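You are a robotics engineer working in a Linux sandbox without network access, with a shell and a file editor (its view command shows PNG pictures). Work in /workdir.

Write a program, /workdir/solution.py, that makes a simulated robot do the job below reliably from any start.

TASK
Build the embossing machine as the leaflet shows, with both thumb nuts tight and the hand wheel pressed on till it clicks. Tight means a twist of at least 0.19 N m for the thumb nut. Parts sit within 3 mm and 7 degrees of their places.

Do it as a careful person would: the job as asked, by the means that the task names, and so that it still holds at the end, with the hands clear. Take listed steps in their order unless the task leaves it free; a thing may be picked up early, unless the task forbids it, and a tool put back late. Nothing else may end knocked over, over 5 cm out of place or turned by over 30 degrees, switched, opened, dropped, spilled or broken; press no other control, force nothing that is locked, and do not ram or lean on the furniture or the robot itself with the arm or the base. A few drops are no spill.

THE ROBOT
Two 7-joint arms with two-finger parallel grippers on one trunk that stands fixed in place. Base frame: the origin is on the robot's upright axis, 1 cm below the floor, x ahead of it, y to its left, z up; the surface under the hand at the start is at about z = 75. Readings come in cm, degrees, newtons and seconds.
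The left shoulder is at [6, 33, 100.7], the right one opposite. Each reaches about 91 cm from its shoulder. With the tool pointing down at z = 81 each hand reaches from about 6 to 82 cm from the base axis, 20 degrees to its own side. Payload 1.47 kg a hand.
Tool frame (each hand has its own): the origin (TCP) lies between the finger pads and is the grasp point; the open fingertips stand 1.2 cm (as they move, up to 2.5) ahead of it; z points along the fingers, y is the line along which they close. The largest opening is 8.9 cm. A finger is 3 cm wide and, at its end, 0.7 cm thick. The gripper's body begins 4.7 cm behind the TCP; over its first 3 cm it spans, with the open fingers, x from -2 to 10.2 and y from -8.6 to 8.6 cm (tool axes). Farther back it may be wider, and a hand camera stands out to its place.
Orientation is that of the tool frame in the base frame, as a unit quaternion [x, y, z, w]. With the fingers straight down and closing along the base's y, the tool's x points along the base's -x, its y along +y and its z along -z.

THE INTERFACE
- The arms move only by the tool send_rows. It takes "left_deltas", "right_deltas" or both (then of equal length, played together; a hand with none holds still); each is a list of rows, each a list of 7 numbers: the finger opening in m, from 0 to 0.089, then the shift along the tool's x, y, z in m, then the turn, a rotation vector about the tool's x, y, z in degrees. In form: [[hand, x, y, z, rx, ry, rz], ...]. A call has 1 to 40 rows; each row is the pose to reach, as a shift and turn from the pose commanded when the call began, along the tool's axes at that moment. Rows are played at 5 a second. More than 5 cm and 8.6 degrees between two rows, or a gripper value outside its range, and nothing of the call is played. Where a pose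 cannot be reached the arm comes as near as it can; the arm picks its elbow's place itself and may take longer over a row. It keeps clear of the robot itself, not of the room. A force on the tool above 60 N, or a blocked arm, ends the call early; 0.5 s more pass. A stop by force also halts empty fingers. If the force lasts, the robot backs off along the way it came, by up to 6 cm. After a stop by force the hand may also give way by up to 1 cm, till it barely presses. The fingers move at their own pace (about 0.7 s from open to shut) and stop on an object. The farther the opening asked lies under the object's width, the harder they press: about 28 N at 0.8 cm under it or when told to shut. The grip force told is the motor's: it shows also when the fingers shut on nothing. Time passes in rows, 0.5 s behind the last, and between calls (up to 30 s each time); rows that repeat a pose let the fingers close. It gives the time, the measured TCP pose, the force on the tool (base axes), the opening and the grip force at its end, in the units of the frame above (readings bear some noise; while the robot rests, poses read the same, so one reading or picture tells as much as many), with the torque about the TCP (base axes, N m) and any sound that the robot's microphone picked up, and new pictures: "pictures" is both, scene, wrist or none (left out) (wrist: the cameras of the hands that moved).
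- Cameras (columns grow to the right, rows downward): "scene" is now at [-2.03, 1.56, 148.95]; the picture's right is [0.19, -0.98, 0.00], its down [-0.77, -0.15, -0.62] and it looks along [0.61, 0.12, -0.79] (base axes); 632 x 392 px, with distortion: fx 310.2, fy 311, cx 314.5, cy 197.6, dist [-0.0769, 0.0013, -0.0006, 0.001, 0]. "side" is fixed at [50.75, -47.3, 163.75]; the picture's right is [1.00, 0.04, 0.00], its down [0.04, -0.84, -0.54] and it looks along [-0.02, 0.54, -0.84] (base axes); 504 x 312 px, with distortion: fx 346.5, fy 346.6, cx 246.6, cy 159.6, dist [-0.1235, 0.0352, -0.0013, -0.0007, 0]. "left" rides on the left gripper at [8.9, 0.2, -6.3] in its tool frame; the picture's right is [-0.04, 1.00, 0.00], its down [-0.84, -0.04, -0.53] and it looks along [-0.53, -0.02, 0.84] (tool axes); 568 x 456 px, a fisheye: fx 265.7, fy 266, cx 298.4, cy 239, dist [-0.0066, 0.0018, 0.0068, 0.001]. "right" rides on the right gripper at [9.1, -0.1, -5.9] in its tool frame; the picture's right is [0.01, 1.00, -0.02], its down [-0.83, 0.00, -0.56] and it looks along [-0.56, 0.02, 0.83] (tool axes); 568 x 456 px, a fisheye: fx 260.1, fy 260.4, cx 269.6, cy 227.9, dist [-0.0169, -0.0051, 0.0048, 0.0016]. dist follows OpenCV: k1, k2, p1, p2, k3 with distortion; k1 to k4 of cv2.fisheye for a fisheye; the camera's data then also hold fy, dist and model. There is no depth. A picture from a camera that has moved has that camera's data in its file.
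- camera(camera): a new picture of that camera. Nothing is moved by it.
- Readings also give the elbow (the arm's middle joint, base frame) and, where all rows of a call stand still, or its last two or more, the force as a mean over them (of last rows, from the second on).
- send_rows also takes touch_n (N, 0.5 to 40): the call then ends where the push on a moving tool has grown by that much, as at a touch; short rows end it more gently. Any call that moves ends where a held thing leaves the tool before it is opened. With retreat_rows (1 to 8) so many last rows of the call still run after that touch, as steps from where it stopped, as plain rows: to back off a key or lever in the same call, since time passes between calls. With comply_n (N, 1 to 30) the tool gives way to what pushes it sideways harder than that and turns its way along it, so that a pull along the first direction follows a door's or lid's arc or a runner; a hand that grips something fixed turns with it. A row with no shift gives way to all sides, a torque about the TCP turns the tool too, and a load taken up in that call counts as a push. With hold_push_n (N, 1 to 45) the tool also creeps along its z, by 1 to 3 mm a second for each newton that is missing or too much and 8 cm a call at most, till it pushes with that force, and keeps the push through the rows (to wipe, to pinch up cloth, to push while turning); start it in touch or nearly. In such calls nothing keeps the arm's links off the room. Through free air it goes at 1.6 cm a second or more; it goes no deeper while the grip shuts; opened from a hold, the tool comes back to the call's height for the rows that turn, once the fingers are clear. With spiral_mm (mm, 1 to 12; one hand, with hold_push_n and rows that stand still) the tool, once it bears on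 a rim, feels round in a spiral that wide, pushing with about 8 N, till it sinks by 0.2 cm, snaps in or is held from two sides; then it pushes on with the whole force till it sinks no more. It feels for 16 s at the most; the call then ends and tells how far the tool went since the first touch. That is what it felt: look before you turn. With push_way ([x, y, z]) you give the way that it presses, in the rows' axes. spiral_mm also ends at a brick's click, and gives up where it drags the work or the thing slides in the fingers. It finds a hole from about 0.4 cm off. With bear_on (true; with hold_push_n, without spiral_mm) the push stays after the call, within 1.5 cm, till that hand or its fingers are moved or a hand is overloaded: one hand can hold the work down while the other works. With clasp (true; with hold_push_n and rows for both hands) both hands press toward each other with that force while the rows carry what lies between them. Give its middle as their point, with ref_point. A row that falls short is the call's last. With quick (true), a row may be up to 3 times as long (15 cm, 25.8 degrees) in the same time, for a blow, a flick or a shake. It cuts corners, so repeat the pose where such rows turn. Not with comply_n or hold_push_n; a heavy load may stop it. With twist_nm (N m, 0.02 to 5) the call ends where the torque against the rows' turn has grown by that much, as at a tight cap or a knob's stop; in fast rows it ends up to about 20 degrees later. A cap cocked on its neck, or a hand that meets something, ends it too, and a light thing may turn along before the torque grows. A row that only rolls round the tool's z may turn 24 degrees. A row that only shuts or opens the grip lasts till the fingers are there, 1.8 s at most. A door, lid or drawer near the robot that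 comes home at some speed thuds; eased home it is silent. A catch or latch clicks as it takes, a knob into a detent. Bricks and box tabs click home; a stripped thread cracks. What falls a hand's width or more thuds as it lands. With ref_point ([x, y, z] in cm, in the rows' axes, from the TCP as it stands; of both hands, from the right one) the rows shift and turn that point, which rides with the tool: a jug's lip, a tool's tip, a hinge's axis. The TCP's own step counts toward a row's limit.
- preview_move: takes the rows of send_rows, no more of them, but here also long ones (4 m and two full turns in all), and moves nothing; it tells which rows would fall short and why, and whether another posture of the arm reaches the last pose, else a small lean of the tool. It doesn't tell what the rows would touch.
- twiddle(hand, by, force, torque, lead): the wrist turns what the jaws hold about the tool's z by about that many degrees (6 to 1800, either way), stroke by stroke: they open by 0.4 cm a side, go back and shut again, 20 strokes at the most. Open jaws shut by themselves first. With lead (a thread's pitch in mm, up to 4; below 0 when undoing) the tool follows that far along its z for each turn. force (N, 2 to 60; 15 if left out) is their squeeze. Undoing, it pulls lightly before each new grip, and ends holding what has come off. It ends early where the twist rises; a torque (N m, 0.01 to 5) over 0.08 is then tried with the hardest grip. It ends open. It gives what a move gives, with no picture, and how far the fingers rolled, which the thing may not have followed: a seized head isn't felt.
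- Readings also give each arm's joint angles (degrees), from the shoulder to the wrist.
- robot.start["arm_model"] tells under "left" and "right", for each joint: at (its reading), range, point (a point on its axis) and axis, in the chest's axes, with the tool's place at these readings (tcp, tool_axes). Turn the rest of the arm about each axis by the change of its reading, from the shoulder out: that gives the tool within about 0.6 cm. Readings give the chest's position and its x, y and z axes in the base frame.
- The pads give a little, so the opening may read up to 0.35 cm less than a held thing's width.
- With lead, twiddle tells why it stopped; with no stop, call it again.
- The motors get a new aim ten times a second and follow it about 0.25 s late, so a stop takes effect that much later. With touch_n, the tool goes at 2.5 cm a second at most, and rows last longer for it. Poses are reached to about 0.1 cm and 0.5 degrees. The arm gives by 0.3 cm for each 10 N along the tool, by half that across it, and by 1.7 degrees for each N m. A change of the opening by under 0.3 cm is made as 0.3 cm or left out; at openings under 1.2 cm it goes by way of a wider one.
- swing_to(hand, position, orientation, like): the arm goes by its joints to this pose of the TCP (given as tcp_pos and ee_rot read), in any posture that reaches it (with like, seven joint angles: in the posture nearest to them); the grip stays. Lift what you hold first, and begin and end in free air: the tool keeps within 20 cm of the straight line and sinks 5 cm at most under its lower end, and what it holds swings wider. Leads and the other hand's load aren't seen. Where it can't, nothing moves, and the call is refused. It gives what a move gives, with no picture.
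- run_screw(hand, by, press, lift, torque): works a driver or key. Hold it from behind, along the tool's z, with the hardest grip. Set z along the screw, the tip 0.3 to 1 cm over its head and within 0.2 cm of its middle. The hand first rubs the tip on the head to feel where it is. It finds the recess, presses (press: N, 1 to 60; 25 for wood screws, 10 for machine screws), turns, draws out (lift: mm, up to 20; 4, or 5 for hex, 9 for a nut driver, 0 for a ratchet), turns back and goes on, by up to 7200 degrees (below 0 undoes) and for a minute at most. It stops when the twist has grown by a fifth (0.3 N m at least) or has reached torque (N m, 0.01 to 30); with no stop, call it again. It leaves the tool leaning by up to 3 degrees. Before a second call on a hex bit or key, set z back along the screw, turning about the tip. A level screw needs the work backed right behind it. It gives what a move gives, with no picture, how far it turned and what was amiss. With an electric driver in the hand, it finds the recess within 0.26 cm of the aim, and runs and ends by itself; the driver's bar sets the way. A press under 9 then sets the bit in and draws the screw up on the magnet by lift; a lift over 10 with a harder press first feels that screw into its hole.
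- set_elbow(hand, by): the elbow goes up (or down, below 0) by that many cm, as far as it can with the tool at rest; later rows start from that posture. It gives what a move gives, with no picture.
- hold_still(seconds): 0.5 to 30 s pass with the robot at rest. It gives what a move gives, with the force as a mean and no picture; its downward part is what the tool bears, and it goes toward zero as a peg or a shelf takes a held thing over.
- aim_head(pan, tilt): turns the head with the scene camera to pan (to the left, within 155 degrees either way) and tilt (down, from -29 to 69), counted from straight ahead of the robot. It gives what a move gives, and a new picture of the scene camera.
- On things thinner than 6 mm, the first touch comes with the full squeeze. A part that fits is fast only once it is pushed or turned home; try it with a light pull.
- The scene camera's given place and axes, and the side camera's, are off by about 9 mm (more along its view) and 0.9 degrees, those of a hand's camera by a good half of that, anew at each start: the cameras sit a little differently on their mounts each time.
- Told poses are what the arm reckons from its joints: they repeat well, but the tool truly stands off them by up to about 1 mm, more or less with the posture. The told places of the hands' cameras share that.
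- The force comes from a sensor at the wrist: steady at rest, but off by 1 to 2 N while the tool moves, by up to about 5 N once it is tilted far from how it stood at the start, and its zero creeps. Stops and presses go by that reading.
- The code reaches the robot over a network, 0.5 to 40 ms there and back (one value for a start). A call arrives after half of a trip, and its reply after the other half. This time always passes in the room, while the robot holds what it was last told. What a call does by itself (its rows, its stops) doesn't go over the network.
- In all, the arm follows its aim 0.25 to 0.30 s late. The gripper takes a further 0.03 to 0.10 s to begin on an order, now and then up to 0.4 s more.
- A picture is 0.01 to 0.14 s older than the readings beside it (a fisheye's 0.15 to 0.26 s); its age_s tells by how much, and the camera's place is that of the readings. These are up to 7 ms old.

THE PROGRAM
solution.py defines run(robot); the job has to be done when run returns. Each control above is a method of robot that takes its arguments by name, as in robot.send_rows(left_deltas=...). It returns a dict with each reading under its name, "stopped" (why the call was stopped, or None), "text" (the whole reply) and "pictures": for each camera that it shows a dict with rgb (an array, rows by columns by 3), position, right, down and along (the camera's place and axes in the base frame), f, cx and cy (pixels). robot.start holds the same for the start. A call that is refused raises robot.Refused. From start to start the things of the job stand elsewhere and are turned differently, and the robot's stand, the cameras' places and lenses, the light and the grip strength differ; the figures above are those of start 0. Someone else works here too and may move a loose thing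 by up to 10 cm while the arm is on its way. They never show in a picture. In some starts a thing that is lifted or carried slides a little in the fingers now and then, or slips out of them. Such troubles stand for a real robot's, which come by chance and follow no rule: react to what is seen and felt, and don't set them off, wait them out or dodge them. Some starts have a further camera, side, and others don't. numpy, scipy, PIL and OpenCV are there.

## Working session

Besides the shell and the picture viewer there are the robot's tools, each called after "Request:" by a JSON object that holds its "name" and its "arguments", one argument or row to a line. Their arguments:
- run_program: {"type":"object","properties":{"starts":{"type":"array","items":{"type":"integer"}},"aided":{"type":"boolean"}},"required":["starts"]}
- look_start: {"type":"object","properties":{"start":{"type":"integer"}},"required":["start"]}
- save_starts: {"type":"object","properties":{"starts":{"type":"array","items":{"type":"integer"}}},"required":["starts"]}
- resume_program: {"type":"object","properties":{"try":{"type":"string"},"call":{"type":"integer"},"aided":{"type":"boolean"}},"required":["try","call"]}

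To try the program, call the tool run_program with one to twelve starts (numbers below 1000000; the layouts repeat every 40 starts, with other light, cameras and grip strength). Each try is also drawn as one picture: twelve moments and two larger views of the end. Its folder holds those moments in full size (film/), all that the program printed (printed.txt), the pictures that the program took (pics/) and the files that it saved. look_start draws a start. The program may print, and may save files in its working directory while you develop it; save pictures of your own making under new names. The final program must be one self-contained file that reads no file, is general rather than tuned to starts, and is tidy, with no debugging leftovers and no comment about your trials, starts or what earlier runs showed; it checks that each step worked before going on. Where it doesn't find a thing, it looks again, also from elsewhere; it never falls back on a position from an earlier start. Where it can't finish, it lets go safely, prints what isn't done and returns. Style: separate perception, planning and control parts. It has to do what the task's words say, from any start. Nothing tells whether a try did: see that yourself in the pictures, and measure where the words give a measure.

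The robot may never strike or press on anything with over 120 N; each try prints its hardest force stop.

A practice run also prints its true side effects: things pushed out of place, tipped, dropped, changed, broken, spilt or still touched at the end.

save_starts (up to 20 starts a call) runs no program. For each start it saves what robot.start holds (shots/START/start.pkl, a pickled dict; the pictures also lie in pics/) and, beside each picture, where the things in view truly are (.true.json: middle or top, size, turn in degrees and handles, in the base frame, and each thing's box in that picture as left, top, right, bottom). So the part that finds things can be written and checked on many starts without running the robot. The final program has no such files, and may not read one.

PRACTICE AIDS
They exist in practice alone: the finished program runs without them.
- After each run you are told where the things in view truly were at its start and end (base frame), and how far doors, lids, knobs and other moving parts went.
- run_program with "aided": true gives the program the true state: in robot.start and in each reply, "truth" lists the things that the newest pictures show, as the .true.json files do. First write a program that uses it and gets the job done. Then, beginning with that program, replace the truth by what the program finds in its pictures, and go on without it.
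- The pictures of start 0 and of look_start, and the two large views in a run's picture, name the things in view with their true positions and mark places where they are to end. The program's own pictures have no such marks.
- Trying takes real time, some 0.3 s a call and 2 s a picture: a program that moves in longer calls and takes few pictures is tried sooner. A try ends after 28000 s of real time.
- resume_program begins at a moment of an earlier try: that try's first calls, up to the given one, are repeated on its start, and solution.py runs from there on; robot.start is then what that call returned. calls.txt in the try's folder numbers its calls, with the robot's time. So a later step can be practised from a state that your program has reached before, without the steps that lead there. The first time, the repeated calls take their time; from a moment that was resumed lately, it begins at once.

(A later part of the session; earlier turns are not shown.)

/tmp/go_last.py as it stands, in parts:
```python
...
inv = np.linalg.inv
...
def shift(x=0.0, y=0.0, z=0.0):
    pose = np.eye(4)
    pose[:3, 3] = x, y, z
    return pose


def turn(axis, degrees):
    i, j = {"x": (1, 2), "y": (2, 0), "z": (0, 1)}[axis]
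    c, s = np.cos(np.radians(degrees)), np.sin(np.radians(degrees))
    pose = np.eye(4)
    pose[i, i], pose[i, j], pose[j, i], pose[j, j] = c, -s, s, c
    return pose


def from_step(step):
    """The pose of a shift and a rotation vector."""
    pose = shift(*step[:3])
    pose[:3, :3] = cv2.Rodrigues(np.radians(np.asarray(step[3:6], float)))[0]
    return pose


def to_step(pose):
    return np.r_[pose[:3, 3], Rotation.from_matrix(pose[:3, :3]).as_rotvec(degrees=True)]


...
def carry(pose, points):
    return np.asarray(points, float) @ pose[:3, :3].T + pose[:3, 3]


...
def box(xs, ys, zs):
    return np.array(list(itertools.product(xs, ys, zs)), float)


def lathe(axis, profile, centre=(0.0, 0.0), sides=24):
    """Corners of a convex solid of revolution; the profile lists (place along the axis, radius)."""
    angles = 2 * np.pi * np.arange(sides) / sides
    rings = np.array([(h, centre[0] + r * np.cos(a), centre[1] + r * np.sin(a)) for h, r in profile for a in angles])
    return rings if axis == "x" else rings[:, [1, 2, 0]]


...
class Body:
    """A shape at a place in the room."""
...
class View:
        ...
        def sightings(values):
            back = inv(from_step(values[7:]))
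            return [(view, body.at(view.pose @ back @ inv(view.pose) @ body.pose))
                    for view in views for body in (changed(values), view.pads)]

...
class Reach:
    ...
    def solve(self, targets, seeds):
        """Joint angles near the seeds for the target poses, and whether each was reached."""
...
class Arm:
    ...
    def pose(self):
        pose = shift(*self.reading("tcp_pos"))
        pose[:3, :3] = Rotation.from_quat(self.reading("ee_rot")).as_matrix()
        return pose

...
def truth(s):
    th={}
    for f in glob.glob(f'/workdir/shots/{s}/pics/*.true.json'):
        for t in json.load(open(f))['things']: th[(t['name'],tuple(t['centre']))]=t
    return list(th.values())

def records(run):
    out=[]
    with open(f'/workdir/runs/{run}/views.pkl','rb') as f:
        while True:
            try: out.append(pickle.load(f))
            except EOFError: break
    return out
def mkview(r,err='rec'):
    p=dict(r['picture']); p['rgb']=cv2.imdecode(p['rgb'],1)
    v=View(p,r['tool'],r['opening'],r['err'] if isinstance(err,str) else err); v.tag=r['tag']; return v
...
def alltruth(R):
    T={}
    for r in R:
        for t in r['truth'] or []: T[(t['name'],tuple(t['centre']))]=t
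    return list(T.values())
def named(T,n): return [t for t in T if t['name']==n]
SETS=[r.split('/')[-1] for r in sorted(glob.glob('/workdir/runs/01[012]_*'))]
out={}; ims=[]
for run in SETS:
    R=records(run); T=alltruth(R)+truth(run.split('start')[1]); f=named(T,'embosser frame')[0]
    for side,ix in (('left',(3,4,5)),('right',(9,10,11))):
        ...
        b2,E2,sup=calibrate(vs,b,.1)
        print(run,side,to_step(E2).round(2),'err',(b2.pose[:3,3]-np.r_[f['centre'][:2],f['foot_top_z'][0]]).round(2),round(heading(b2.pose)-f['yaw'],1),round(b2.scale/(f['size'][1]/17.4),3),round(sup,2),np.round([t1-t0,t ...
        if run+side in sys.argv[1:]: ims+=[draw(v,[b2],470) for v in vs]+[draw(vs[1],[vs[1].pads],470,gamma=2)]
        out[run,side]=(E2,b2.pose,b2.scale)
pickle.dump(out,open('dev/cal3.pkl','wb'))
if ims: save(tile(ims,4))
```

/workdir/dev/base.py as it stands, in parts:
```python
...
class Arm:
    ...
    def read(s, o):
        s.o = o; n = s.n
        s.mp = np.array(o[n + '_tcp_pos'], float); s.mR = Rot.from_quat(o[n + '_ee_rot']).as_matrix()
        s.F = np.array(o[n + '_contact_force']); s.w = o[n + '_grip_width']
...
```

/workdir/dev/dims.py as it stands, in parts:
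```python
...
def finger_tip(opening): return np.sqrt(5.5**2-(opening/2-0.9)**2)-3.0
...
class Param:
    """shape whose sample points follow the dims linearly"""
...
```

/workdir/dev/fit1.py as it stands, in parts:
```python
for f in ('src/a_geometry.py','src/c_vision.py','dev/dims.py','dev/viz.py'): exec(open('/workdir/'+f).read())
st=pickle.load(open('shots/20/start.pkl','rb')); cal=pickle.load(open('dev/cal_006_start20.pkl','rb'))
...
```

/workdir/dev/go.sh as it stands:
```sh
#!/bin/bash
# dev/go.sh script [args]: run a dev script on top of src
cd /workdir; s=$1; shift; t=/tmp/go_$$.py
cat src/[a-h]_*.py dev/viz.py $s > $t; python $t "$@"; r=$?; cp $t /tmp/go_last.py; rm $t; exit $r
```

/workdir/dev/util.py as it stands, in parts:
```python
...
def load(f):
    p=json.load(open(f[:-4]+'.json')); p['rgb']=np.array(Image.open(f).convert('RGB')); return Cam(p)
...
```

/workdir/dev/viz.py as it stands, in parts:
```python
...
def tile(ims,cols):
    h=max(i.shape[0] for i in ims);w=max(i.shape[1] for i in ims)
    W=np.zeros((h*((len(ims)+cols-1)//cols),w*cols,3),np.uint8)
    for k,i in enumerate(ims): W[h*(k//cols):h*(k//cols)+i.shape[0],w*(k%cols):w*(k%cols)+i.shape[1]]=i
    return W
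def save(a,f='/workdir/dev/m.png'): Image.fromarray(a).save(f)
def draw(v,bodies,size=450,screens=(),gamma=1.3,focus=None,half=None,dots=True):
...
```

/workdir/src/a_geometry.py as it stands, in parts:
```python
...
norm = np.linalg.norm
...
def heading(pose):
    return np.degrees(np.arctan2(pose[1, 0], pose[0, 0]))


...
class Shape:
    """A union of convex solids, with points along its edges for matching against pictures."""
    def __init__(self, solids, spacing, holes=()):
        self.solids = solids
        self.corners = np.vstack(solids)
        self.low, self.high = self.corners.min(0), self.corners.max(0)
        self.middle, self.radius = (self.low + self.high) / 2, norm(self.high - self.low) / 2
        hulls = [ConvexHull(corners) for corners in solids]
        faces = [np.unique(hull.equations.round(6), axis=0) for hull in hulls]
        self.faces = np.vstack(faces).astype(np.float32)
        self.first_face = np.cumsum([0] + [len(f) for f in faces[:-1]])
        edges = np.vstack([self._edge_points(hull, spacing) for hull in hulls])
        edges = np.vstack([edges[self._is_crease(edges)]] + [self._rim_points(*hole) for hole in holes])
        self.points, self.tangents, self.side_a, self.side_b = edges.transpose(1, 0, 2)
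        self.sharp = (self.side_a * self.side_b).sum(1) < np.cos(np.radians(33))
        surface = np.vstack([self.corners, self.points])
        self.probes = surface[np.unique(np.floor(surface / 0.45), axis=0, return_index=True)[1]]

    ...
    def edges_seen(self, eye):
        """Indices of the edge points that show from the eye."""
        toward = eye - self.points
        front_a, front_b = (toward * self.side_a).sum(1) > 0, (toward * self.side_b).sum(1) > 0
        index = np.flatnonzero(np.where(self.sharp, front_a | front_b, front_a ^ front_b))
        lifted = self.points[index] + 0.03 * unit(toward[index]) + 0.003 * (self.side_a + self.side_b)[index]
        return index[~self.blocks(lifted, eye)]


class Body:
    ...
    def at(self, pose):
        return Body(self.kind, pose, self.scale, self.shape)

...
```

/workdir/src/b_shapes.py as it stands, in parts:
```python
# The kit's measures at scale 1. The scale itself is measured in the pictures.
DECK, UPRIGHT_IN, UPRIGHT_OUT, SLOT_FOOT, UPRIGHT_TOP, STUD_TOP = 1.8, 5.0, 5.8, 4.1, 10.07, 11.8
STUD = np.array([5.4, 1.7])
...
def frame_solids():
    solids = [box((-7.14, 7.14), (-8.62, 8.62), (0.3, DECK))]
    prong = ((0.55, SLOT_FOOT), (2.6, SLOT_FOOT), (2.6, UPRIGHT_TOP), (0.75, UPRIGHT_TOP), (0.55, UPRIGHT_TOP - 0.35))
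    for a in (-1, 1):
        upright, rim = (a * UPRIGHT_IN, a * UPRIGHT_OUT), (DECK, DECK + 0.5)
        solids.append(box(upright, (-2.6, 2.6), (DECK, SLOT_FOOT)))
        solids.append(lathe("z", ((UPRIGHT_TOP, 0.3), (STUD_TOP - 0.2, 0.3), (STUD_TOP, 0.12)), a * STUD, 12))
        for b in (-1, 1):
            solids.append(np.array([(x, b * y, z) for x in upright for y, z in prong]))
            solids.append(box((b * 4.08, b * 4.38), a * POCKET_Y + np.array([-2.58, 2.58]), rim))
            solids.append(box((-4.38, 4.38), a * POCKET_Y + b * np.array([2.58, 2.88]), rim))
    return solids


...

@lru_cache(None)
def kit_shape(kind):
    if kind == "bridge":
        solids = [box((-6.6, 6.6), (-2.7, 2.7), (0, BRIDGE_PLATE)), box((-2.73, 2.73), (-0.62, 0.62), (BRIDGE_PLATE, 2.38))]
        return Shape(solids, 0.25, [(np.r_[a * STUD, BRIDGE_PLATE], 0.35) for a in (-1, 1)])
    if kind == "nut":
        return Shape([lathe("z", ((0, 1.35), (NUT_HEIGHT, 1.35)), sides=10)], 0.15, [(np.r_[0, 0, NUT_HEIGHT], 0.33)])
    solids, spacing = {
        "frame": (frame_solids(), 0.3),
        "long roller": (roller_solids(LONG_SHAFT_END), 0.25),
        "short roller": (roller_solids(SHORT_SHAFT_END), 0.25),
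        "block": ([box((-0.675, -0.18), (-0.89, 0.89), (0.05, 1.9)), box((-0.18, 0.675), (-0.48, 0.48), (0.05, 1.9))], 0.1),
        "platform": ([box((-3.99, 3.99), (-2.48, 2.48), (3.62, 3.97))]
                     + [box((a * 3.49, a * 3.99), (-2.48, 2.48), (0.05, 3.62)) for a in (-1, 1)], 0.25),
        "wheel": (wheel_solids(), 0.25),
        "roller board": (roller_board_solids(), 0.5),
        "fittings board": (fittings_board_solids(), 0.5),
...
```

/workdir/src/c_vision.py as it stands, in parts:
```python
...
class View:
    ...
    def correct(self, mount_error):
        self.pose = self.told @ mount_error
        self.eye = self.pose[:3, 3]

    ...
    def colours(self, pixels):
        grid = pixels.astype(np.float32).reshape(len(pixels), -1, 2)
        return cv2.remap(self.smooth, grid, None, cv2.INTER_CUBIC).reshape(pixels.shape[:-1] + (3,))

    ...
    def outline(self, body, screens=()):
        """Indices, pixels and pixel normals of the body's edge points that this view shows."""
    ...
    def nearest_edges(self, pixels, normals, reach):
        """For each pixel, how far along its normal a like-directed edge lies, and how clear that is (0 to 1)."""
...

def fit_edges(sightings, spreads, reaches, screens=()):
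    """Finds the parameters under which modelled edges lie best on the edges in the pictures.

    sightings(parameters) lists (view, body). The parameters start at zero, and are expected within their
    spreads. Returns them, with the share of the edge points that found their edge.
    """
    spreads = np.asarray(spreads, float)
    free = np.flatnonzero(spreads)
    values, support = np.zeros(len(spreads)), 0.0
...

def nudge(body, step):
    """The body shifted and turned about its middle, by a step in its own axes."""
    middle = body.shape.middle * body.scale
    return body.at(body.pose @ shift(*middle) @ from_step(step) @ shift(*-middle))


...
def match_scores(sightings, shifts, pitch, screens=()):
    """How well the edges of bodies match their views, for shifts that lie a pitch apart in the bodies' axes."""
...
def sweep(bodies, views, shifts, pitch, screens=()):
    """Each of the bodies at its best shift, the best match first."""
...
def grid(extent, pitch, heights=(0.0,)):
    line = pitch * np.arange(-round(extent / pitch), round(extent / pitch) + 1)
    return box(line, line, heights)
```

View /workdir/dev/m.png

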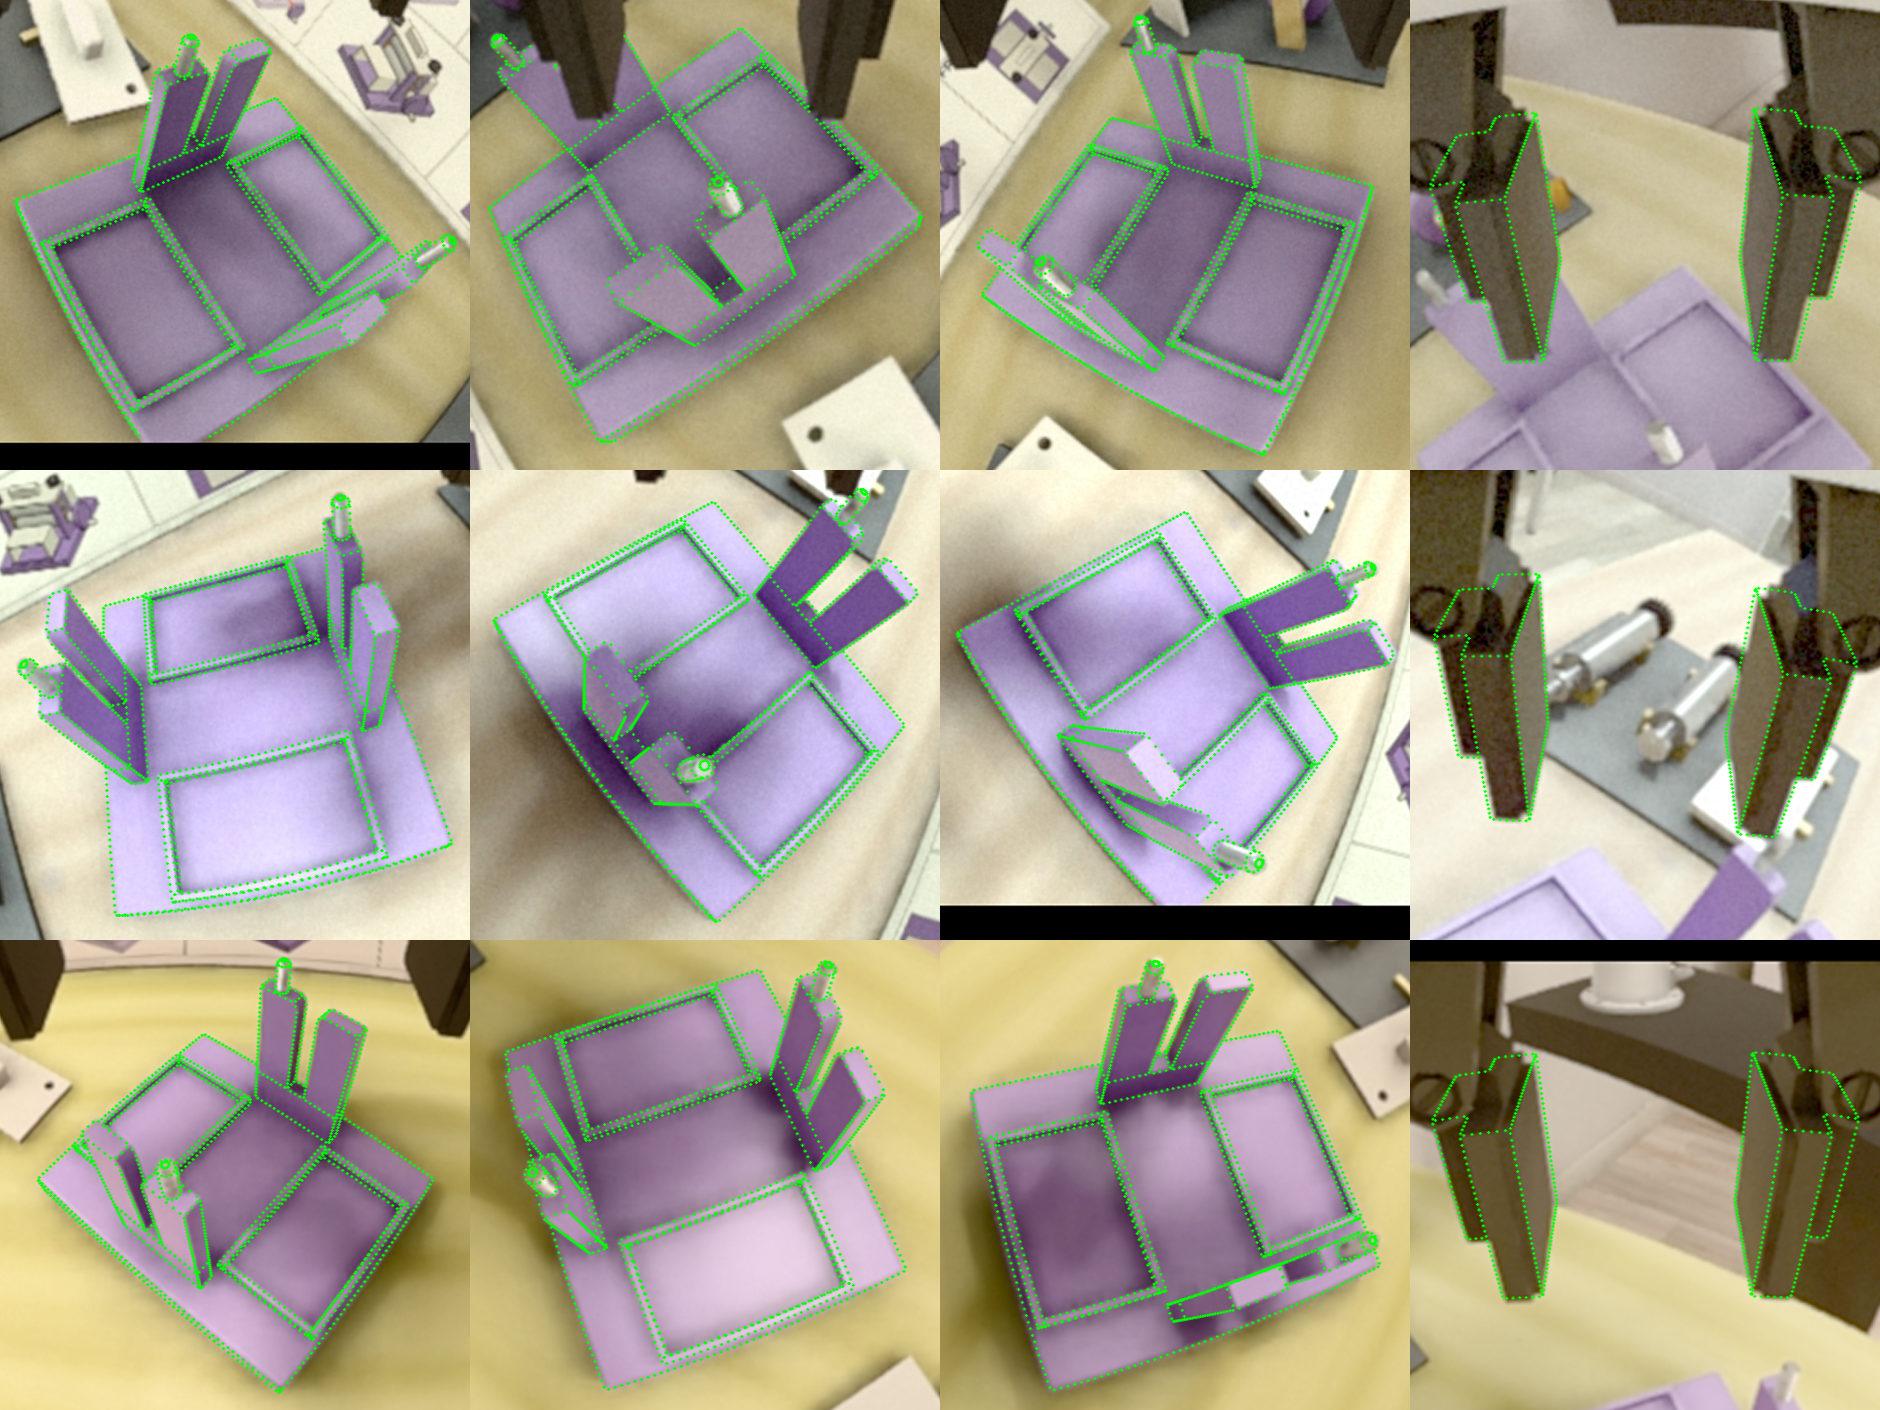

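```bash
cd /workdir && sed -n 1,200p dev/dims.py | cut -c1-260
```

```text
# parametric shapes for measuring
def finger_tip(opening): return np.sqrt(5.5**2-(opening/2-0.9)**2)-3.0
def mk_hand(w):
    t=finger_tip(w); S=[np.vstack([box((-2.4,2.4),(-5.1,5.1),(-4.7,)),box((-3.8,3.8),(-4.6,4.6),(-15,))])]
    for k in (-1,1):
        y=lambda *a:k*(w/2+np.array(a))
        S+=[box((-1.55,1.55),y(-.05,.7),(t-4.1,t+.05)),box((-1.55,1.55),y(.3,1.35),(t-4.5,t-1.0)),
            np.vstack([box((-1.6,1.6),y(.3,1.4),(t-4,)),box((-1.6,1.6),(k*1.2,k*(w/2+4.6)),(t-7,))])]
    return Shape(S,1.)
hand_shape=lru_cache(None)(mk_hand)
def pads_solids(d,w):
    t=finger_tip(w); S=[]; g=type('d',(),d)
    for k in (-1,1):
        y=lambda *a:k*(w/2+np.array(a))
        S+=[box((-g.hx0,g.hx0),y(g.y0,.2),(t-g.len0,t-g.tip0)),
            np.vstack([box((-g.hx,g.hx),y(.2,g.y1t),(t-g.tip,)),box((-g.hx,g.hx),y(.2,g.y1),(t-g.len,))]),
            box((-g.hx2,g.hx2),y(.3,g.y2),(t-g.len+.01,t-g.back))]
    return S,()
PADS=dict(tip=0,tip0=.05,hx0=1.45,len0=3.7,hx=1.5,y0=0,y1=.75,y1t=.7,len=3.8,hx2=.87,y2=1.37,back=1.05)
pads_shape=lru_cache(None)(lambda w:Shape(pads_solids(PADS,w)[0],.15))
FRAME=dict(bx=7.2,by=8.7,bz=1.65,ui=5.05,uo=5.85,uy=2.6,top=10.0,sl=.55,sb=4.0,cw=.2,ch=.35,sx=5.45,sy=1.7,sr=.3,st=11.8,px=4.1,p0=2.85,p1=8.05,rw=.3,rh=.5)
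def frame_solids(d):
    g=type('d',(),d); S=[box((-g.bx,g.bx),(-g.by,g.by),(0,g.bz))]
    for a in (-1,1):
        xs=(a*g.ui,a*g.uo); S.append(box(xs,(-g.uy,g.uy),(g.bz,g.sb)))
        for b in (-1,1):
            S.append(np.array([(x,b*y,z) for x in xs for y,z in ((g.sl,g.sb),(g.uy,g.sb),(g.uy,g.top),(g.sl+g.cw,g.top),(g.sl,g.top-g.ch))]))
            S.append(box((b*g.px,b*(g.px+g.rw)),(a*g.p0,a*g.p1),(g.bz,g.bz+g.rh)))
        S.append(lathe('z',((g.top,g.sr),(g.st-.2,g.sr),(g.st,.1)),(a*g.sx,a*g.sy),12))
        for y0,y1 in ((g.p0-g.rw,g.p0),(g.p1,g.p1+g.rw)): S.append(box((-g.px-g.rw,g.px+g.rw),(a*y0,a*y1),(g.bz,g.bz+g.rh)))
    return S,()
ROLL=dict(bl=4.5,br=1.25,jr=.45,g0=6.05,g1=6.65,gr=1.4,c0=6.05,c1=6.55,cr=.8,end=8.25)
def roller_solids(d):
    g=type('d',(),d); c=lambda a,b,r,n=24:lathe('x',((a,r),(b,r)),sides=n)
    return [c(-g.bl,g.bl,g.br,32),c(-6.75,g.end,g.jr,16),c(-g.g1,-g.g0,g.gr),c(g.c0,g.c1,g.cr)],()
BRIDGE=dict(x=6.6,y=2.7,t=.5,hx=2.7,hy=.65,hz=2.5,r=.3,ox=5.42,oy=1.75,orr=.36)
def bridge_solids(d):
    g=type('d',(),d)
    return [box((-g.x,g.x),(-g.y,g.y),(0,g.t)),box((-g.hx,g.hx),(-g.hy,g.hy),(g.t,g.hz))],[(np.array([a*g.ox,a*g.oy,g.t]),g.orr) for a in (-1,1)]
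BLOCK=dict(x=.675,f=-.225,fy=.9,ty=.47,h=1.95,th=1.95,fb=0.)
def block_solids(d):
    g=type('d',(),d); return [box((-g.x,g.f),(-g.fy,g.fy),(g.fb,g.h)),box((g.f,g.x),(-g.ty,g.ty),(0,g.th))],()
WHEEL=dict(h0=-2.25,hr=1.0,d0=-.45,d1=.75,r=2.6,c=.2,k1=2.25,kr=.45,ko=1.8)
def wheel_solids(d):
    g=type('d',(),d); return [lathe('x',((g.h0,g.hr),(g.d0,g.hr))),lathe('x',((g.d0,g.r-g.c),(g.d0+g.c,g.r),(g.d1-g.c,g.r),(g.d1,g.r-g.c)),sides=40),lathe('x',((g.d1,g.kr),(g.k1,g.kr)),(0,-g.ko),12)],()
PLAT=dict(x=4,y=2.5,h=4,t=.4,l=.4)
def plat_solids(d):
    g=type('d',(),d); return [box((-g.x,g.x),(-g.y,g.y),(g.h-g.t,g.h))]+[box((a*g.x,a*(g.x-g.l)),(-g.y,g.y),(0,g.h-g.t)) for a in (-1,1)],()
NUT=dict(r=1.35,h=1.5,o=.3)
def nut_solids(d):
    g=type('d',(),d); return [lathe('z',((0,g.r),(g.h,g.r)),sides=10)],[(np.array([0,0,g.h]),g.o)]
import copy
class Param:
    """shape whose sample points follow the dims linearly"""
    def __init__(s,fn,d,keys,spacing):
        S,H=fn(d); s.shape=Shape(S,spacing,H); V=np.vstack(S); P=s.shape.points; T=s.shape.tangents
        nh=16*len(H); own=np.concatenate([[i]*len(v) for i,v in enumerate(S)]); W=np.zeros((len(P)-nh,len(V)))
        for i in range(len(P)-nh):
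            r=V-P[i]; t=r@T[i]; on=norm(r-t[:,None]*T[i],axis=1)<1e-6; best=None
            for o in set(own[on]):
                k=np.flatnonzero(on&(own==o))
                if len(k)>=2 and t[k].min()<0<t[k].max() and (best is None or np.ptp(t[k])<best[0]): best=(np.ptp(t[k]),k[t[k].argmin()],k[t[k].argmax()])
            L,a,b=best; W[i,a]=t[b]/L; W[i,b]=-t[a]/L
        s.J=[]
        for k in keys:
            S2,H2=fn({**d,k:d[k]+.01}); s.J.append((np.vstack([W@np.vstack(S2)]+[Shape._rim_points(*h)[:,0] for h in H2])-P)/.01)
        s.J=np.array(s.J).reshape(len(keys),len(P),3)
    def __call__(s,x):
        c=copy.copy(s.shape); c.points=s.shape.points+np.tensordot(x,s.J,1); return c
```

```bash
cd /workdir && python - <<'EOF'
s=open('src/c_vision.py').read()
old=s[s.index('def fit_edges('):s.index('def nudge(')]
s=s.replace(old,'''def edge_equations(sightings, values, free, reach, screens):
    """For all edge points: how they move with the free parameters, how far off they lie, and how clear that is."""
    nudged = [sightings(values + 1e-3 * np.eye(len(values))[k]) for k in free]
    slopes, misses, weights = [np.zeros((0, len(free)))], [[]], [[]]
    for n, (view, body) in enumerate(sightings(values)):
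        index, pixels, normals = view.outline(body, screens)
        if len(index):
            miss, clearness = view.nearest_edges(pixels, normals, reach)
            moved = np.array([carry(other[n][1].placement, other[n][1].shape.points[index]) for other in nudged])
            slopes.append(((view.pixels(moved) - pixels) * normals).sum(2).T / 1e-3)
            misses.append(miss)
            weights.append(clearness)
    return np.vstack(slopes), np.concatenate(misses), np.concatenate(weights)


def fit_edges(sightings, spreads, reaches, screens=()):
    """Finds the parameters under which modelled edges lie best on the edges in the pictures.

    sightings(parameters) lists (view, body). The parameters start at zero, and are expected within their
    spreads. Returns them, with the share of the edge points that found their edge.
    """
    spreads = np.asarray(spreads, float)
    free = np.flatnonzero(spreads)
    values, support = np.zeros(len(spreads)), 0.0
    for reach in reaches:
        slopes, misses, weights = edge_equations(sightings, values, free, reach, screens)
        stiffness, change = 2 / spreads[free] ** 2, np.zeros(len(free))
        for tolerance in np.maximum(0.6, reach * np.array([0.6, 0.4, 0.3, 0.2, 0.2])):
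            trust = weights / (1 + ((misses - slopes @ change) / tolerance) ** 2) ** 2
            change = np.linalg.solve(slopes.T * trust @ slopes + np.diag(stiffness),
                                     slopes.T * trust @ misses - stiffness * values[free])
        values[free] += change
        support = ((abs(misses - slopes @ change) < 1.0) & (weights > 0)).sum() / max(len(misses), 20)
    return values, support


''')
open('src/c_vision.py','w').write(s)
d=open('dev/dims.py').read()
open('dev/param.py','w').write(d[d.index('import copy'):])
EOF
cat > dev/t4.py <<'EOF'
exec(open('dev/param.py').read())
def padsS(d,w):
    t=finger_tip(w); S=[]; g=type('d',(),d); wide=w>6
    for k in (-1,1):
        y=lambda *a:k*(w/2+np.array(a)+wide*g.dy); t1=t+g.tip+wide*g.dt
        S+=[np.vstack([box((-g.xi,g.xi),y(g.y0),(t1-3.7,t1+g.ti)),box((-g.xo,g.xo),y(g.y1),(t1-3.7,t1))]),box((-.87,.87),y(.3,g.y2),(t1-3.7,t1-g.back))]
    return S,()
e=dict(tip=0,ti=0,xi=1.5,xo=1.5,y0=0,y1=.77,y2=1.38,back=1.05,dy=0,dt=0); pk=list(e)
def frameS(d):
    g=type('d',(),d); S=[box((-g.bx,g.bx),(-g.by,g.by),(g.b0,g.bz))]
    for a in (-1,1):
        xs=(a*g.ui,a*g.uo); S.append(box(xs,(-g.uy,g.uy),(g.bz,g.sb)))
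        for b in (-1,1):
            S.append(np.array([(x,b*y,z) for x in xs for y,z in ((g.sl,g.sb),(g.uy,g.sb),(g.uy,g.top),(g.sl+g.cw,g.top),(g.sl,g.top-g.ch))]))
            S.append(box((b*g.px,b*(g.px+g.rw)),(a*g.p0,a*g.p1),(g.bz,g.bz+g.rh)))
        S.append(lathe('z',((g.top,g.sr),(g.st-.2,g.sr),(g.st,.12)),(a*g.sx,a*g.sy),12))
        for y0,y1 in ((g.p0-g.rw,g.p0),(g.p1,g.p1+g.rw)): S.append(box((-g.px-g.rw,g.px+g.rw),(a*y0,a*y1),(g.bz,g.bz+g.rh)))
    return S,()
d=dict(bx=7.14,by=8.62,b0=.3,bz=1.8,ui=5.0,uo=5.8,uy=2.6,top=10.07,sl=.55,sb=4.1,cw=.2,ch=.35,sx=5.4,sy=1.7,sr=.3,st=11.8,px=4.08,p0=2.82,p1=7.98,rw=.3,rh=.5); fk=list(d)
cal=pickle.load(open('dev/cal3.pkl','rb')); C=[]
for run in SETS:
    R=records(run); f=named(alltruth(R)+truth(run.split('start')[1]),'embosser frame')[0]
    for side,ix in (('left',(3,4,5,6,7)),('right',(9,10,11,12,13))):
        C.append(dict(name=run+side,R=[R[i] for i in ix],F=shift(*f['centre'][:2],f['foot_top_z'][0])@turn('z',f['yaw']),s=sum(f['size'])/43.6,x=np.r_[np.zeros(7),to_step(cal[run,side][0]),np.zeros(18)]))
        C[-1]['x'][:6]=to_step(inv(C[-1]['F'])@cal[run,side][1]); C[-1]['x'][6]=cal[run,side][2]-C[-1]['s']
sp=np.array([.07,.07,.07,.001,.001,.3,.0015]+[.4,.4,.8,.35,.35,.35]+[.02,.02,.02,.05,.05,.05]*3); n=31; m=len(pk)+len(fk)
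for it in range(5):
    P=Param(frameS,d,fk,.3); Q={}; H=np.eye(m)*2/.1**2; G=np.zeros(m); keep=[]
    for c in C:
        vs=[mkview(r) for r in c['R']]; ws=[round(r['opening'],2) for r in c['R']]
        for w in ws:
            if w not in Q: Q[w]=Param(lambda d:padsS(d,w),e,pk,.12); sh=Q[w].shape; sh.sharp[:]=False; top=sh.points[:,2]<finger_tip(w)-3.2; sh.side_b[top]=sh.side_a[top]
        E0=from_step(c['x'][7:13]); [v.correct(E0) for v in vs]
        def sight(x):
            sh=P(x[n+len(pk):]); back=inv(from_step(x[7:13]))@E0; out=[]
            for k,(v,w) in enumerate(zip(vs,ws)):
                out.append((v,Body('pads',v.pose@back@inv(v.pose)@v.tool,1,Q[w](x[n:n+len(pk)]))))
                if k<3: out.append((v,Body('frame',v.pose@back@from_step(x[13+6*k:19+6*k])@inv(v.pose)@c['F']@from_step(x[:6]),c['s']+x[6],sh)))
            return out
        x=np.r_[c['x'],np.zeros(m)]; J,r,w=edge_equations(sight,x,np.arange(n+m),2,())
        t=w/(1+(r/.7)**2)**2; A=J.T*t@J; b=J.T*t@r; A[:n,:n]+=np.diag(2/sp**2); b[:n]-=2/sp**2*c['x']; Ai=inv(A[:n,:n])
        H+=A[n:,n:]-A[n:,:n]@Ai@A[:n,n:]; G+=b[n:]-A[n:,:n]@Ai@b[:n]; keep.append((Ai,A[:n,n:],b[:n])); c['sup']=((abs(r)<1)&(w>0)).mean()
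    y=np.linalg.solve(H,G)
    for c,(Ai,B,b) in zip(C,keep): c['x']+=Ai@(b-B@y)
    for k,q in zip(pk,y): e[k]=round(float(e[k]+q),3)
    for k,q in zip(fk,y[len(pk):]): d[k]=round(float(d[k]+q),3)
    if it in (1,4): print(np.mean([c['sup'] for c in C]),e,d,flush=True)
X=np.array([c['x'] for c in C]); print('mean',X.mean(0)[:19],'\nstd',X.std(0)[:19])
pickle.dump({c['name']:c['x'] for c in C},open('dev/cal4.pkl','wb'))
EOF
time dev/go.sh dev/t4.py
```

```text
0.802168981216468 {'tip': -0.158, 'ti': 0.085, 'xi': 1.465, 'xo': 1.591, 'y0': 0.015, 'y1': 0.711, 'y2': 1.358, 'back': 0.99, 'dy': -0.0, 'dt': -0.013} {'bx': 7.142, 'by': 8.642, 'b0': 0.073, 'bz': 1.653, 'ui': 5.013, 'uo': 5.793, 'uy': 2.591, 'top': 9.993, 'sl': 0.554, 'sb': 3.964, 'cw': 0.194, 'ch': 0.392, 'sx': 5.402, 'sy': 1.702, 'sr': 0.297, 'st': 11.738, 'px': 4.082, 'p0': 2.823, 'p1': 7.988, 'rw': 0.301, 'rh': 0.533}
0.8171579969408002 {'tip': -0.178, 'ti': 0.109, 'xi': 1.454, 'xo': 1.618, 'y0': 0.02, 'y1': 0.697, 'y2': 1.352, 'back': 0.97, 'dy': 0.0, 'dt': -0.016} {'bx': 7.146, 'by': 8.659, 'b0': 0.002, 'bz': 1.626, 'ui': 5.02, 'uo': 5.796, 'uy': 2.59, 'top': 9.994, 'sl': 0.556, 'sb': 3.947, 'cw': 0.191, 'ch': 0.42, 'sx': 5.408, 'sy': 1.703, 'sr': 0.294, 'st': 11.762, 'px': 4.085, 'p0': 2.827, 'p1': 7.995, 'rw': 0.303, 'rh': 0.545}
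mean [ 0.01  -0.008 -0.    -0.    -0.    -0.01   0.    -0.066  0.091 -0.109 -0.05   0.104  0.02   0.002 -0.001  0.002  0.006  0.007 -0.006] 
std [0.049 0.053 0.059 0.    0.    0.301 0.001 0.308 0.291 0.559 0.288 0.236 0.338 0.014 0.017 0.013 0.038 0.033 0.019]
real	0m24.837s
user	0m46.368s
sys	0m0.378s
```

```bash
cd /workdir && python - <<'EOF'
s=open('src/b_shapes.py').read()
s=s.replace("= 1.8, 5.0, 5.8, 4.1, 10.07, 11.8","= 1.62, 5.0, 5.8, 3.95, 10.0, 11.8").replace("box((-7.14, 7.14), (-8.62, 8.62), (0.3, DECK))","box((-7.15, 7.15), (-8.66, 8.66), (0.0, DECK))").replace("UPRIGHT_TOP - 0.35","UPRIGHT_TOP - 0.42").replace("(DECK, DECK + 0.5)","(DECK, DECK + 0.55)")
old=s[s.index('@lru_cache(None)\ndef pads_shape'):s.index('@lru_cache(None)\ndef hand_shape')]
s=s.replace(old,'''@lru_cache(None)
def pads_shape(opening):
    """The outline of the fingers' ends."""
    tip, solids = finger_tip(opening), []
    for side in (-1, 1):
        inner, outer, rib = side * (opening / 2 + np.array([0.02, 0.7, 1.35]))
        solids.append(np.vstack([box((-1.45, 1.45), (inner,), (tip - 3.9, tip - 0.07)),
                                 box((-1.62, 1.62), (outer,), (tip - 3.9, tip - 0.18))]))
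        solids.append(box((-0.87, 0.87), ((inner + outer) / 2, rib), (tip - 3.9, tip - 1.15)))
    shape = Shape(solids, 0.12)
    shape.sharp[:] = False
    shape.watched = shape.points[:, 2] > tip - 3.2
    return shape


''')
open('src/b_shapes.py','w').write(s)
s=open('src/a_geometry.py').read()
s=s.replace("        surface = np.vstack","        self.watched = np.ones(len(self.points), bool)\n        surface = np.vstack").replace("index = np.flatnonzero(np.where(self.sharp,","index = np.flatnonzero(self.watched & np.where(self.sharp,")
open('src/a_geometry.py','w').write(s)
s=open('src/c_vision.py').read()
s=s.replace("        self.pose = self.told @ mount_error\n","        self.mount_error, self.pose = mount_error, self.told @ mount_error\n")
s=s.replace("def fit_edges(sightings, spreads, reaches, screens=()):","def fit_edges(sightings, spreads, reaches, screens=(), first_guess=0.0):").replace("The parameters start at zero, and are expected within their\n    spreads. Returns","The parameters are expected within their spreads of zero.\n    Returns").replace("values, support = np.zeros(len(spreads)), 0.0","values, support = np.zeros(len(spreads)) + first_guess, 0.0")
open('src/c_vision.py','w').write(s)
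EOF
cat > src/d_finding.py <<'EOF'
MOUNT_SPREADS = [0.4, 0.4, 0.8, 0.25, 0.25, 0.25]
SHAKE_SPREADS = [0.02, 0.02, 0.02, 0.05, 0.05, 0.05]


def mount_from_pads(views):
    """A first estimate of how far a hand's camera sits off its told place, from where it shows the finger pads."""
    shifts = grid(1.5, 0.125, np.arange(-2.2, 2.3, 0.2))
    scores = match_scores([(view, view.pads) for view in views],
                          shifts @ (inv(views[0].tool) @ views[0].pose)[:3, :3].T, 0.18)
    return views[0].mount_error @ shift(*-shifts[(scores - 0.02 * norm(shifts, axis=1)).argmax()])


def calibrate(frame, views_by_hand):
    """Fits the frame, its scale and the mounts of the hands' cameras together, and corrects the views."""
    listed = [(hand, view) for hand, views in enumerate(views_by_hand) for view in views]

    def split(values):
        steps = [from_step(step) for step in values[1:].reshape(-1, 6)]
        return Body("frame", frame.pose @ steps[0], frame.scale + values[0]), steps[1:], steps[-len(listed):]

    def sightings(values):
        body, mounts, shakes = split(values)
        pairs = []
        for (hand, view), shake in zip(listed, shakes):
            lens, told = view.pose @ inv(mounts[hand]), inv(view.told)
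            pairs += [(view, body.at(lens @ shake @ told @ body.pose)), (view, view.pads.at(lens @ told @ view.tool))]
        return pairs

    spreads = [0.1, 2, 2, 2, 0, 0, 9] + MOUNT_SPREADS * len(views_by_hand) + SHAKE_SPREADS * len(listed)
    guess = np.concatenate([np.zeros(7), *(to_step(views[0].mount_error) for views in views_by_hand), np.zeros(6 * len(listed))])
    values, support = fit_edges(sightings, spreads, (12, 9, 6, 4, 3, 2, 2), first_guess=guess)
    frame, mounts, _ = split(values)
    for hand, view in listed:
        view.correct(mounts[hand])
    return frame, support


EOF
cat > dev/t3.py <<'EOF'
out={}; X=[]; ref=pickle.load(open('dev/cal4.pkl','rb')); D=[]
for run in SETS:
    R=records(run); T=alltruth(R)+truth(run.split('start')[1]); f=named(T,'embosser frame')[0]; VS=[]
    for side,ix in (('left',(3,4,5)),('right',(9,10,11))):
        vs=[mkview(R[i]) for i in ix]; E=mount_from_pads(vs); [v.correct(E) for v in vs]; VS.append(vs)
    c=np.array(f['centre'][:2])+[1.3,-1.1]
    b=sweep([Body('frame',shift(*c,74)@turn('z',a)) for a in range(-180,0,5)],VS[0],grid(4,.5,(-1,0,1)),.7)[0]; t2=time.time()
    b2,sup=calibrate(b,VS)
    X.append(np.r_[b2.pose[:3,3]-np.r_[f['centre'][:2],f['foot_top_z'][0]],heading(b2.pose)-f['yaw'],b2.scale/(sum(f['size'])/43.6),sup,time.time()-t2]); print(run,X[-1])
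    out[run]=([v[0].mount_error for v in VS],b2.pose,b2.scale)
    D+=[to_step(v[0].mount_error)-ref[run+s][7:13] for v,s in zip(VS,('left','right')) if run+s in ref]
print(np.mean(X,0),np.std(X,0),np.std(D,0))
pickle.dump(out,open('dev/cal5.pkl','wb'))
EOF
dev/go.sh dev/t3.py
```

```text
010_start1 [-0.011 -0.046 -0.234 -0.405  1.006  0.82   0.903]
010_start15 [-0.029 -0.006  0.103  0.17   0.996  0.827  0.945]
011_start0 [-0.037  0.048 -0.049  0.678  1.006  0.811  0.867]
011_start10 [-0.01  -0.047  0.043 -0.395  0.997  0.83   0.886]
011_start11 [-0.119  0.073 -0.018  0.148  1.001  0.82   0.898]
011_start12 [ 0.046  0.02   0.005 -0.449  1.     0.781  0.92 ]
011_start13 [ 0.037  0.004 -0.106 -0.101  1.002  0.804  0.834]
011_start14 [ 0.07  -0.014  0.165  0.26   0.995  0.807  0.828]
011_start17 [-0.005 -0.046  0.164 -0.145  0.997  0.753  0.831]
011_start2 [-0.001  0.05   0.017  0.316  1.     0.811  0.854]
011_start3 [-0.016  0.04  -0.163 -0.475  1.005  0.821  0.831]
011_start4 [ 0.019 -0.011  0.018  0.061  1.     0.835  0.849]
011_start5 [ 0.056  0.004 -0.107  0.174  1.004  0.807  0.829]
011_start7 [-0.015  0.024 -0.015 -0.09   1.004  0.822  0.908]
[-0.001  0.007 -0.013 -0.018  1.001  0.811  0.87 ] [0.046 0.037 0.111 0.327 0.003 0.02  0.038] [0.027 0.02  0.027 0.076 0.071 0.136]
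```

```bash
cd /workdir && cat >> dev/viz.py <<'EOF'
def dataset(run):
    R=records(run); T=alltruth(R); have={t['name'] for t in T}; T+=[t for t in truth(int(run.split('start')[1])%40) if t['name'] not in have]
    E,F,s=pickle.load(open('/workdir/dev/cal5.pkl','rb'))[run]
    V=[mkview(r,None if r['tool'] is None else E[r['tag']=='right']) for r in R]
    return V,T,Body('frame',F,s)
def tbody(t,kind,s=1.): return Body(kind,shift(*t['centre'][:2],t['foot_top_z'][0])@turn('z',t['yaw']),s)
EOF
cat > dev/t5.py <<'EOF'
ims=[]
for run in ('010_start15','011_start5'):
    V,T,F=dataset(run); b=tbody(named(T,'embosser leaflet')[0],'leaflet')
    ims+=[draw(V[i],[b],440) for i in (2,9,13)]
save(tile(ims,3))
for run in SETS:
    V,T,F=dataset(run); l=named(T,'embosser leaflet'); row=[]
    for n,dz,dx in (('bearing block',.9,0),('thumb nut',.7,.7),('feed platform',2,0),('hand wheel',2.4,0)):
        P=np.array([np.array(t['centre'])+[dx,0,dz] for t in named(T,n)])
        row.append(np.median(np.vstack([v.colours(v.pixels(P)) for v in V[12:15]]),0))
    P=grid(12,1)+np.r_[named(T,'hand wheel')[0]['centre'][:2],F.pose[2,3]]+[3,-5,0]; c=V[13].colours(V[13].pixels(P)); row.append(c[np.argsort(c.sum(1))[len(c)//4]])
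    row.append(np.median(V[13].rgb[V[13].usable],0))
    print(run[9:],' '.join(str(r.round().astype(int)) for r in row), l and (np.array(l[0]['centre'][:2])-F.pose[:2,3]).round(), l and l[0]['yaw'])
EOF
dev/go.sh dev/t5.py
```

```text
1 [198 144  35] [57 48 47] [254 238 230] [176 137 175] [72 66 65] [186 158 114] [33. 10.] -87.0
15 [172 139  29] [37 38 41] [229 234 229] [175 168 219] [62 47 87] [144 138 123] [35. -1.] -118.0
0 [169 120  25] [37 30 25] [194 182 157] [177 148 169] [66 65 57] [148 124  91] [25. -1.] -72.0
10 [143 100  11] [23 13 11] [232 211 193] [164 125 183] [33 29 28] [138 123  99] [29. 15.] -61.0
11 [118  94   3] [19 11 12] [209 192 175] [139 107 150] [38 35 34] [112 101  77] [32.  7.] -95.0
12 [131  98  14] [29 26 22] [207 203 176] [139 120 148] [47 48 43] [142 126  97] [29. 11.] -67.0
13 [155 109  18] [32 23 20] [225 199 189] [185 139 192] [57 50 48] [141 113  94] [ 23. -10.] -114.0
14 [117  97   2] [19 14 12] [210 206 207] [146 120 176] [80 72 43] [137 128 104] [29.  5.] -87.0
17 [174 116  14] [39 31 29] [216 204 189] [176 146 194] [65 38 71] [142 125  94] [ 24. -10.] -112.0
2 [116  92  17] [30 21 17] [220 199 185] [182 142 176] [76 58  8] [125 108  81] [29. -3.] -109.0
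3 [199 150  26] [37 29 29] [252 251 246] [198 184 233] [78 83 83] [181 180 153] [26.  5.] -86.0
4 [122  89   3] [25 19 18] [223 221 199] [156 134 182] [43 45 43] [141 131  90] [31. -4.] -113.0
5 [193 131   6] [35 26 18] [218 195 165] [167 133 161] [74 69 60] [161 144  83] [30.  1.] -77.0
7 [158 129   8] [27 18  7] [227 219 186] [141 115 143] [58 54 46] [138 121  91] [37.  6.] -104.0
```

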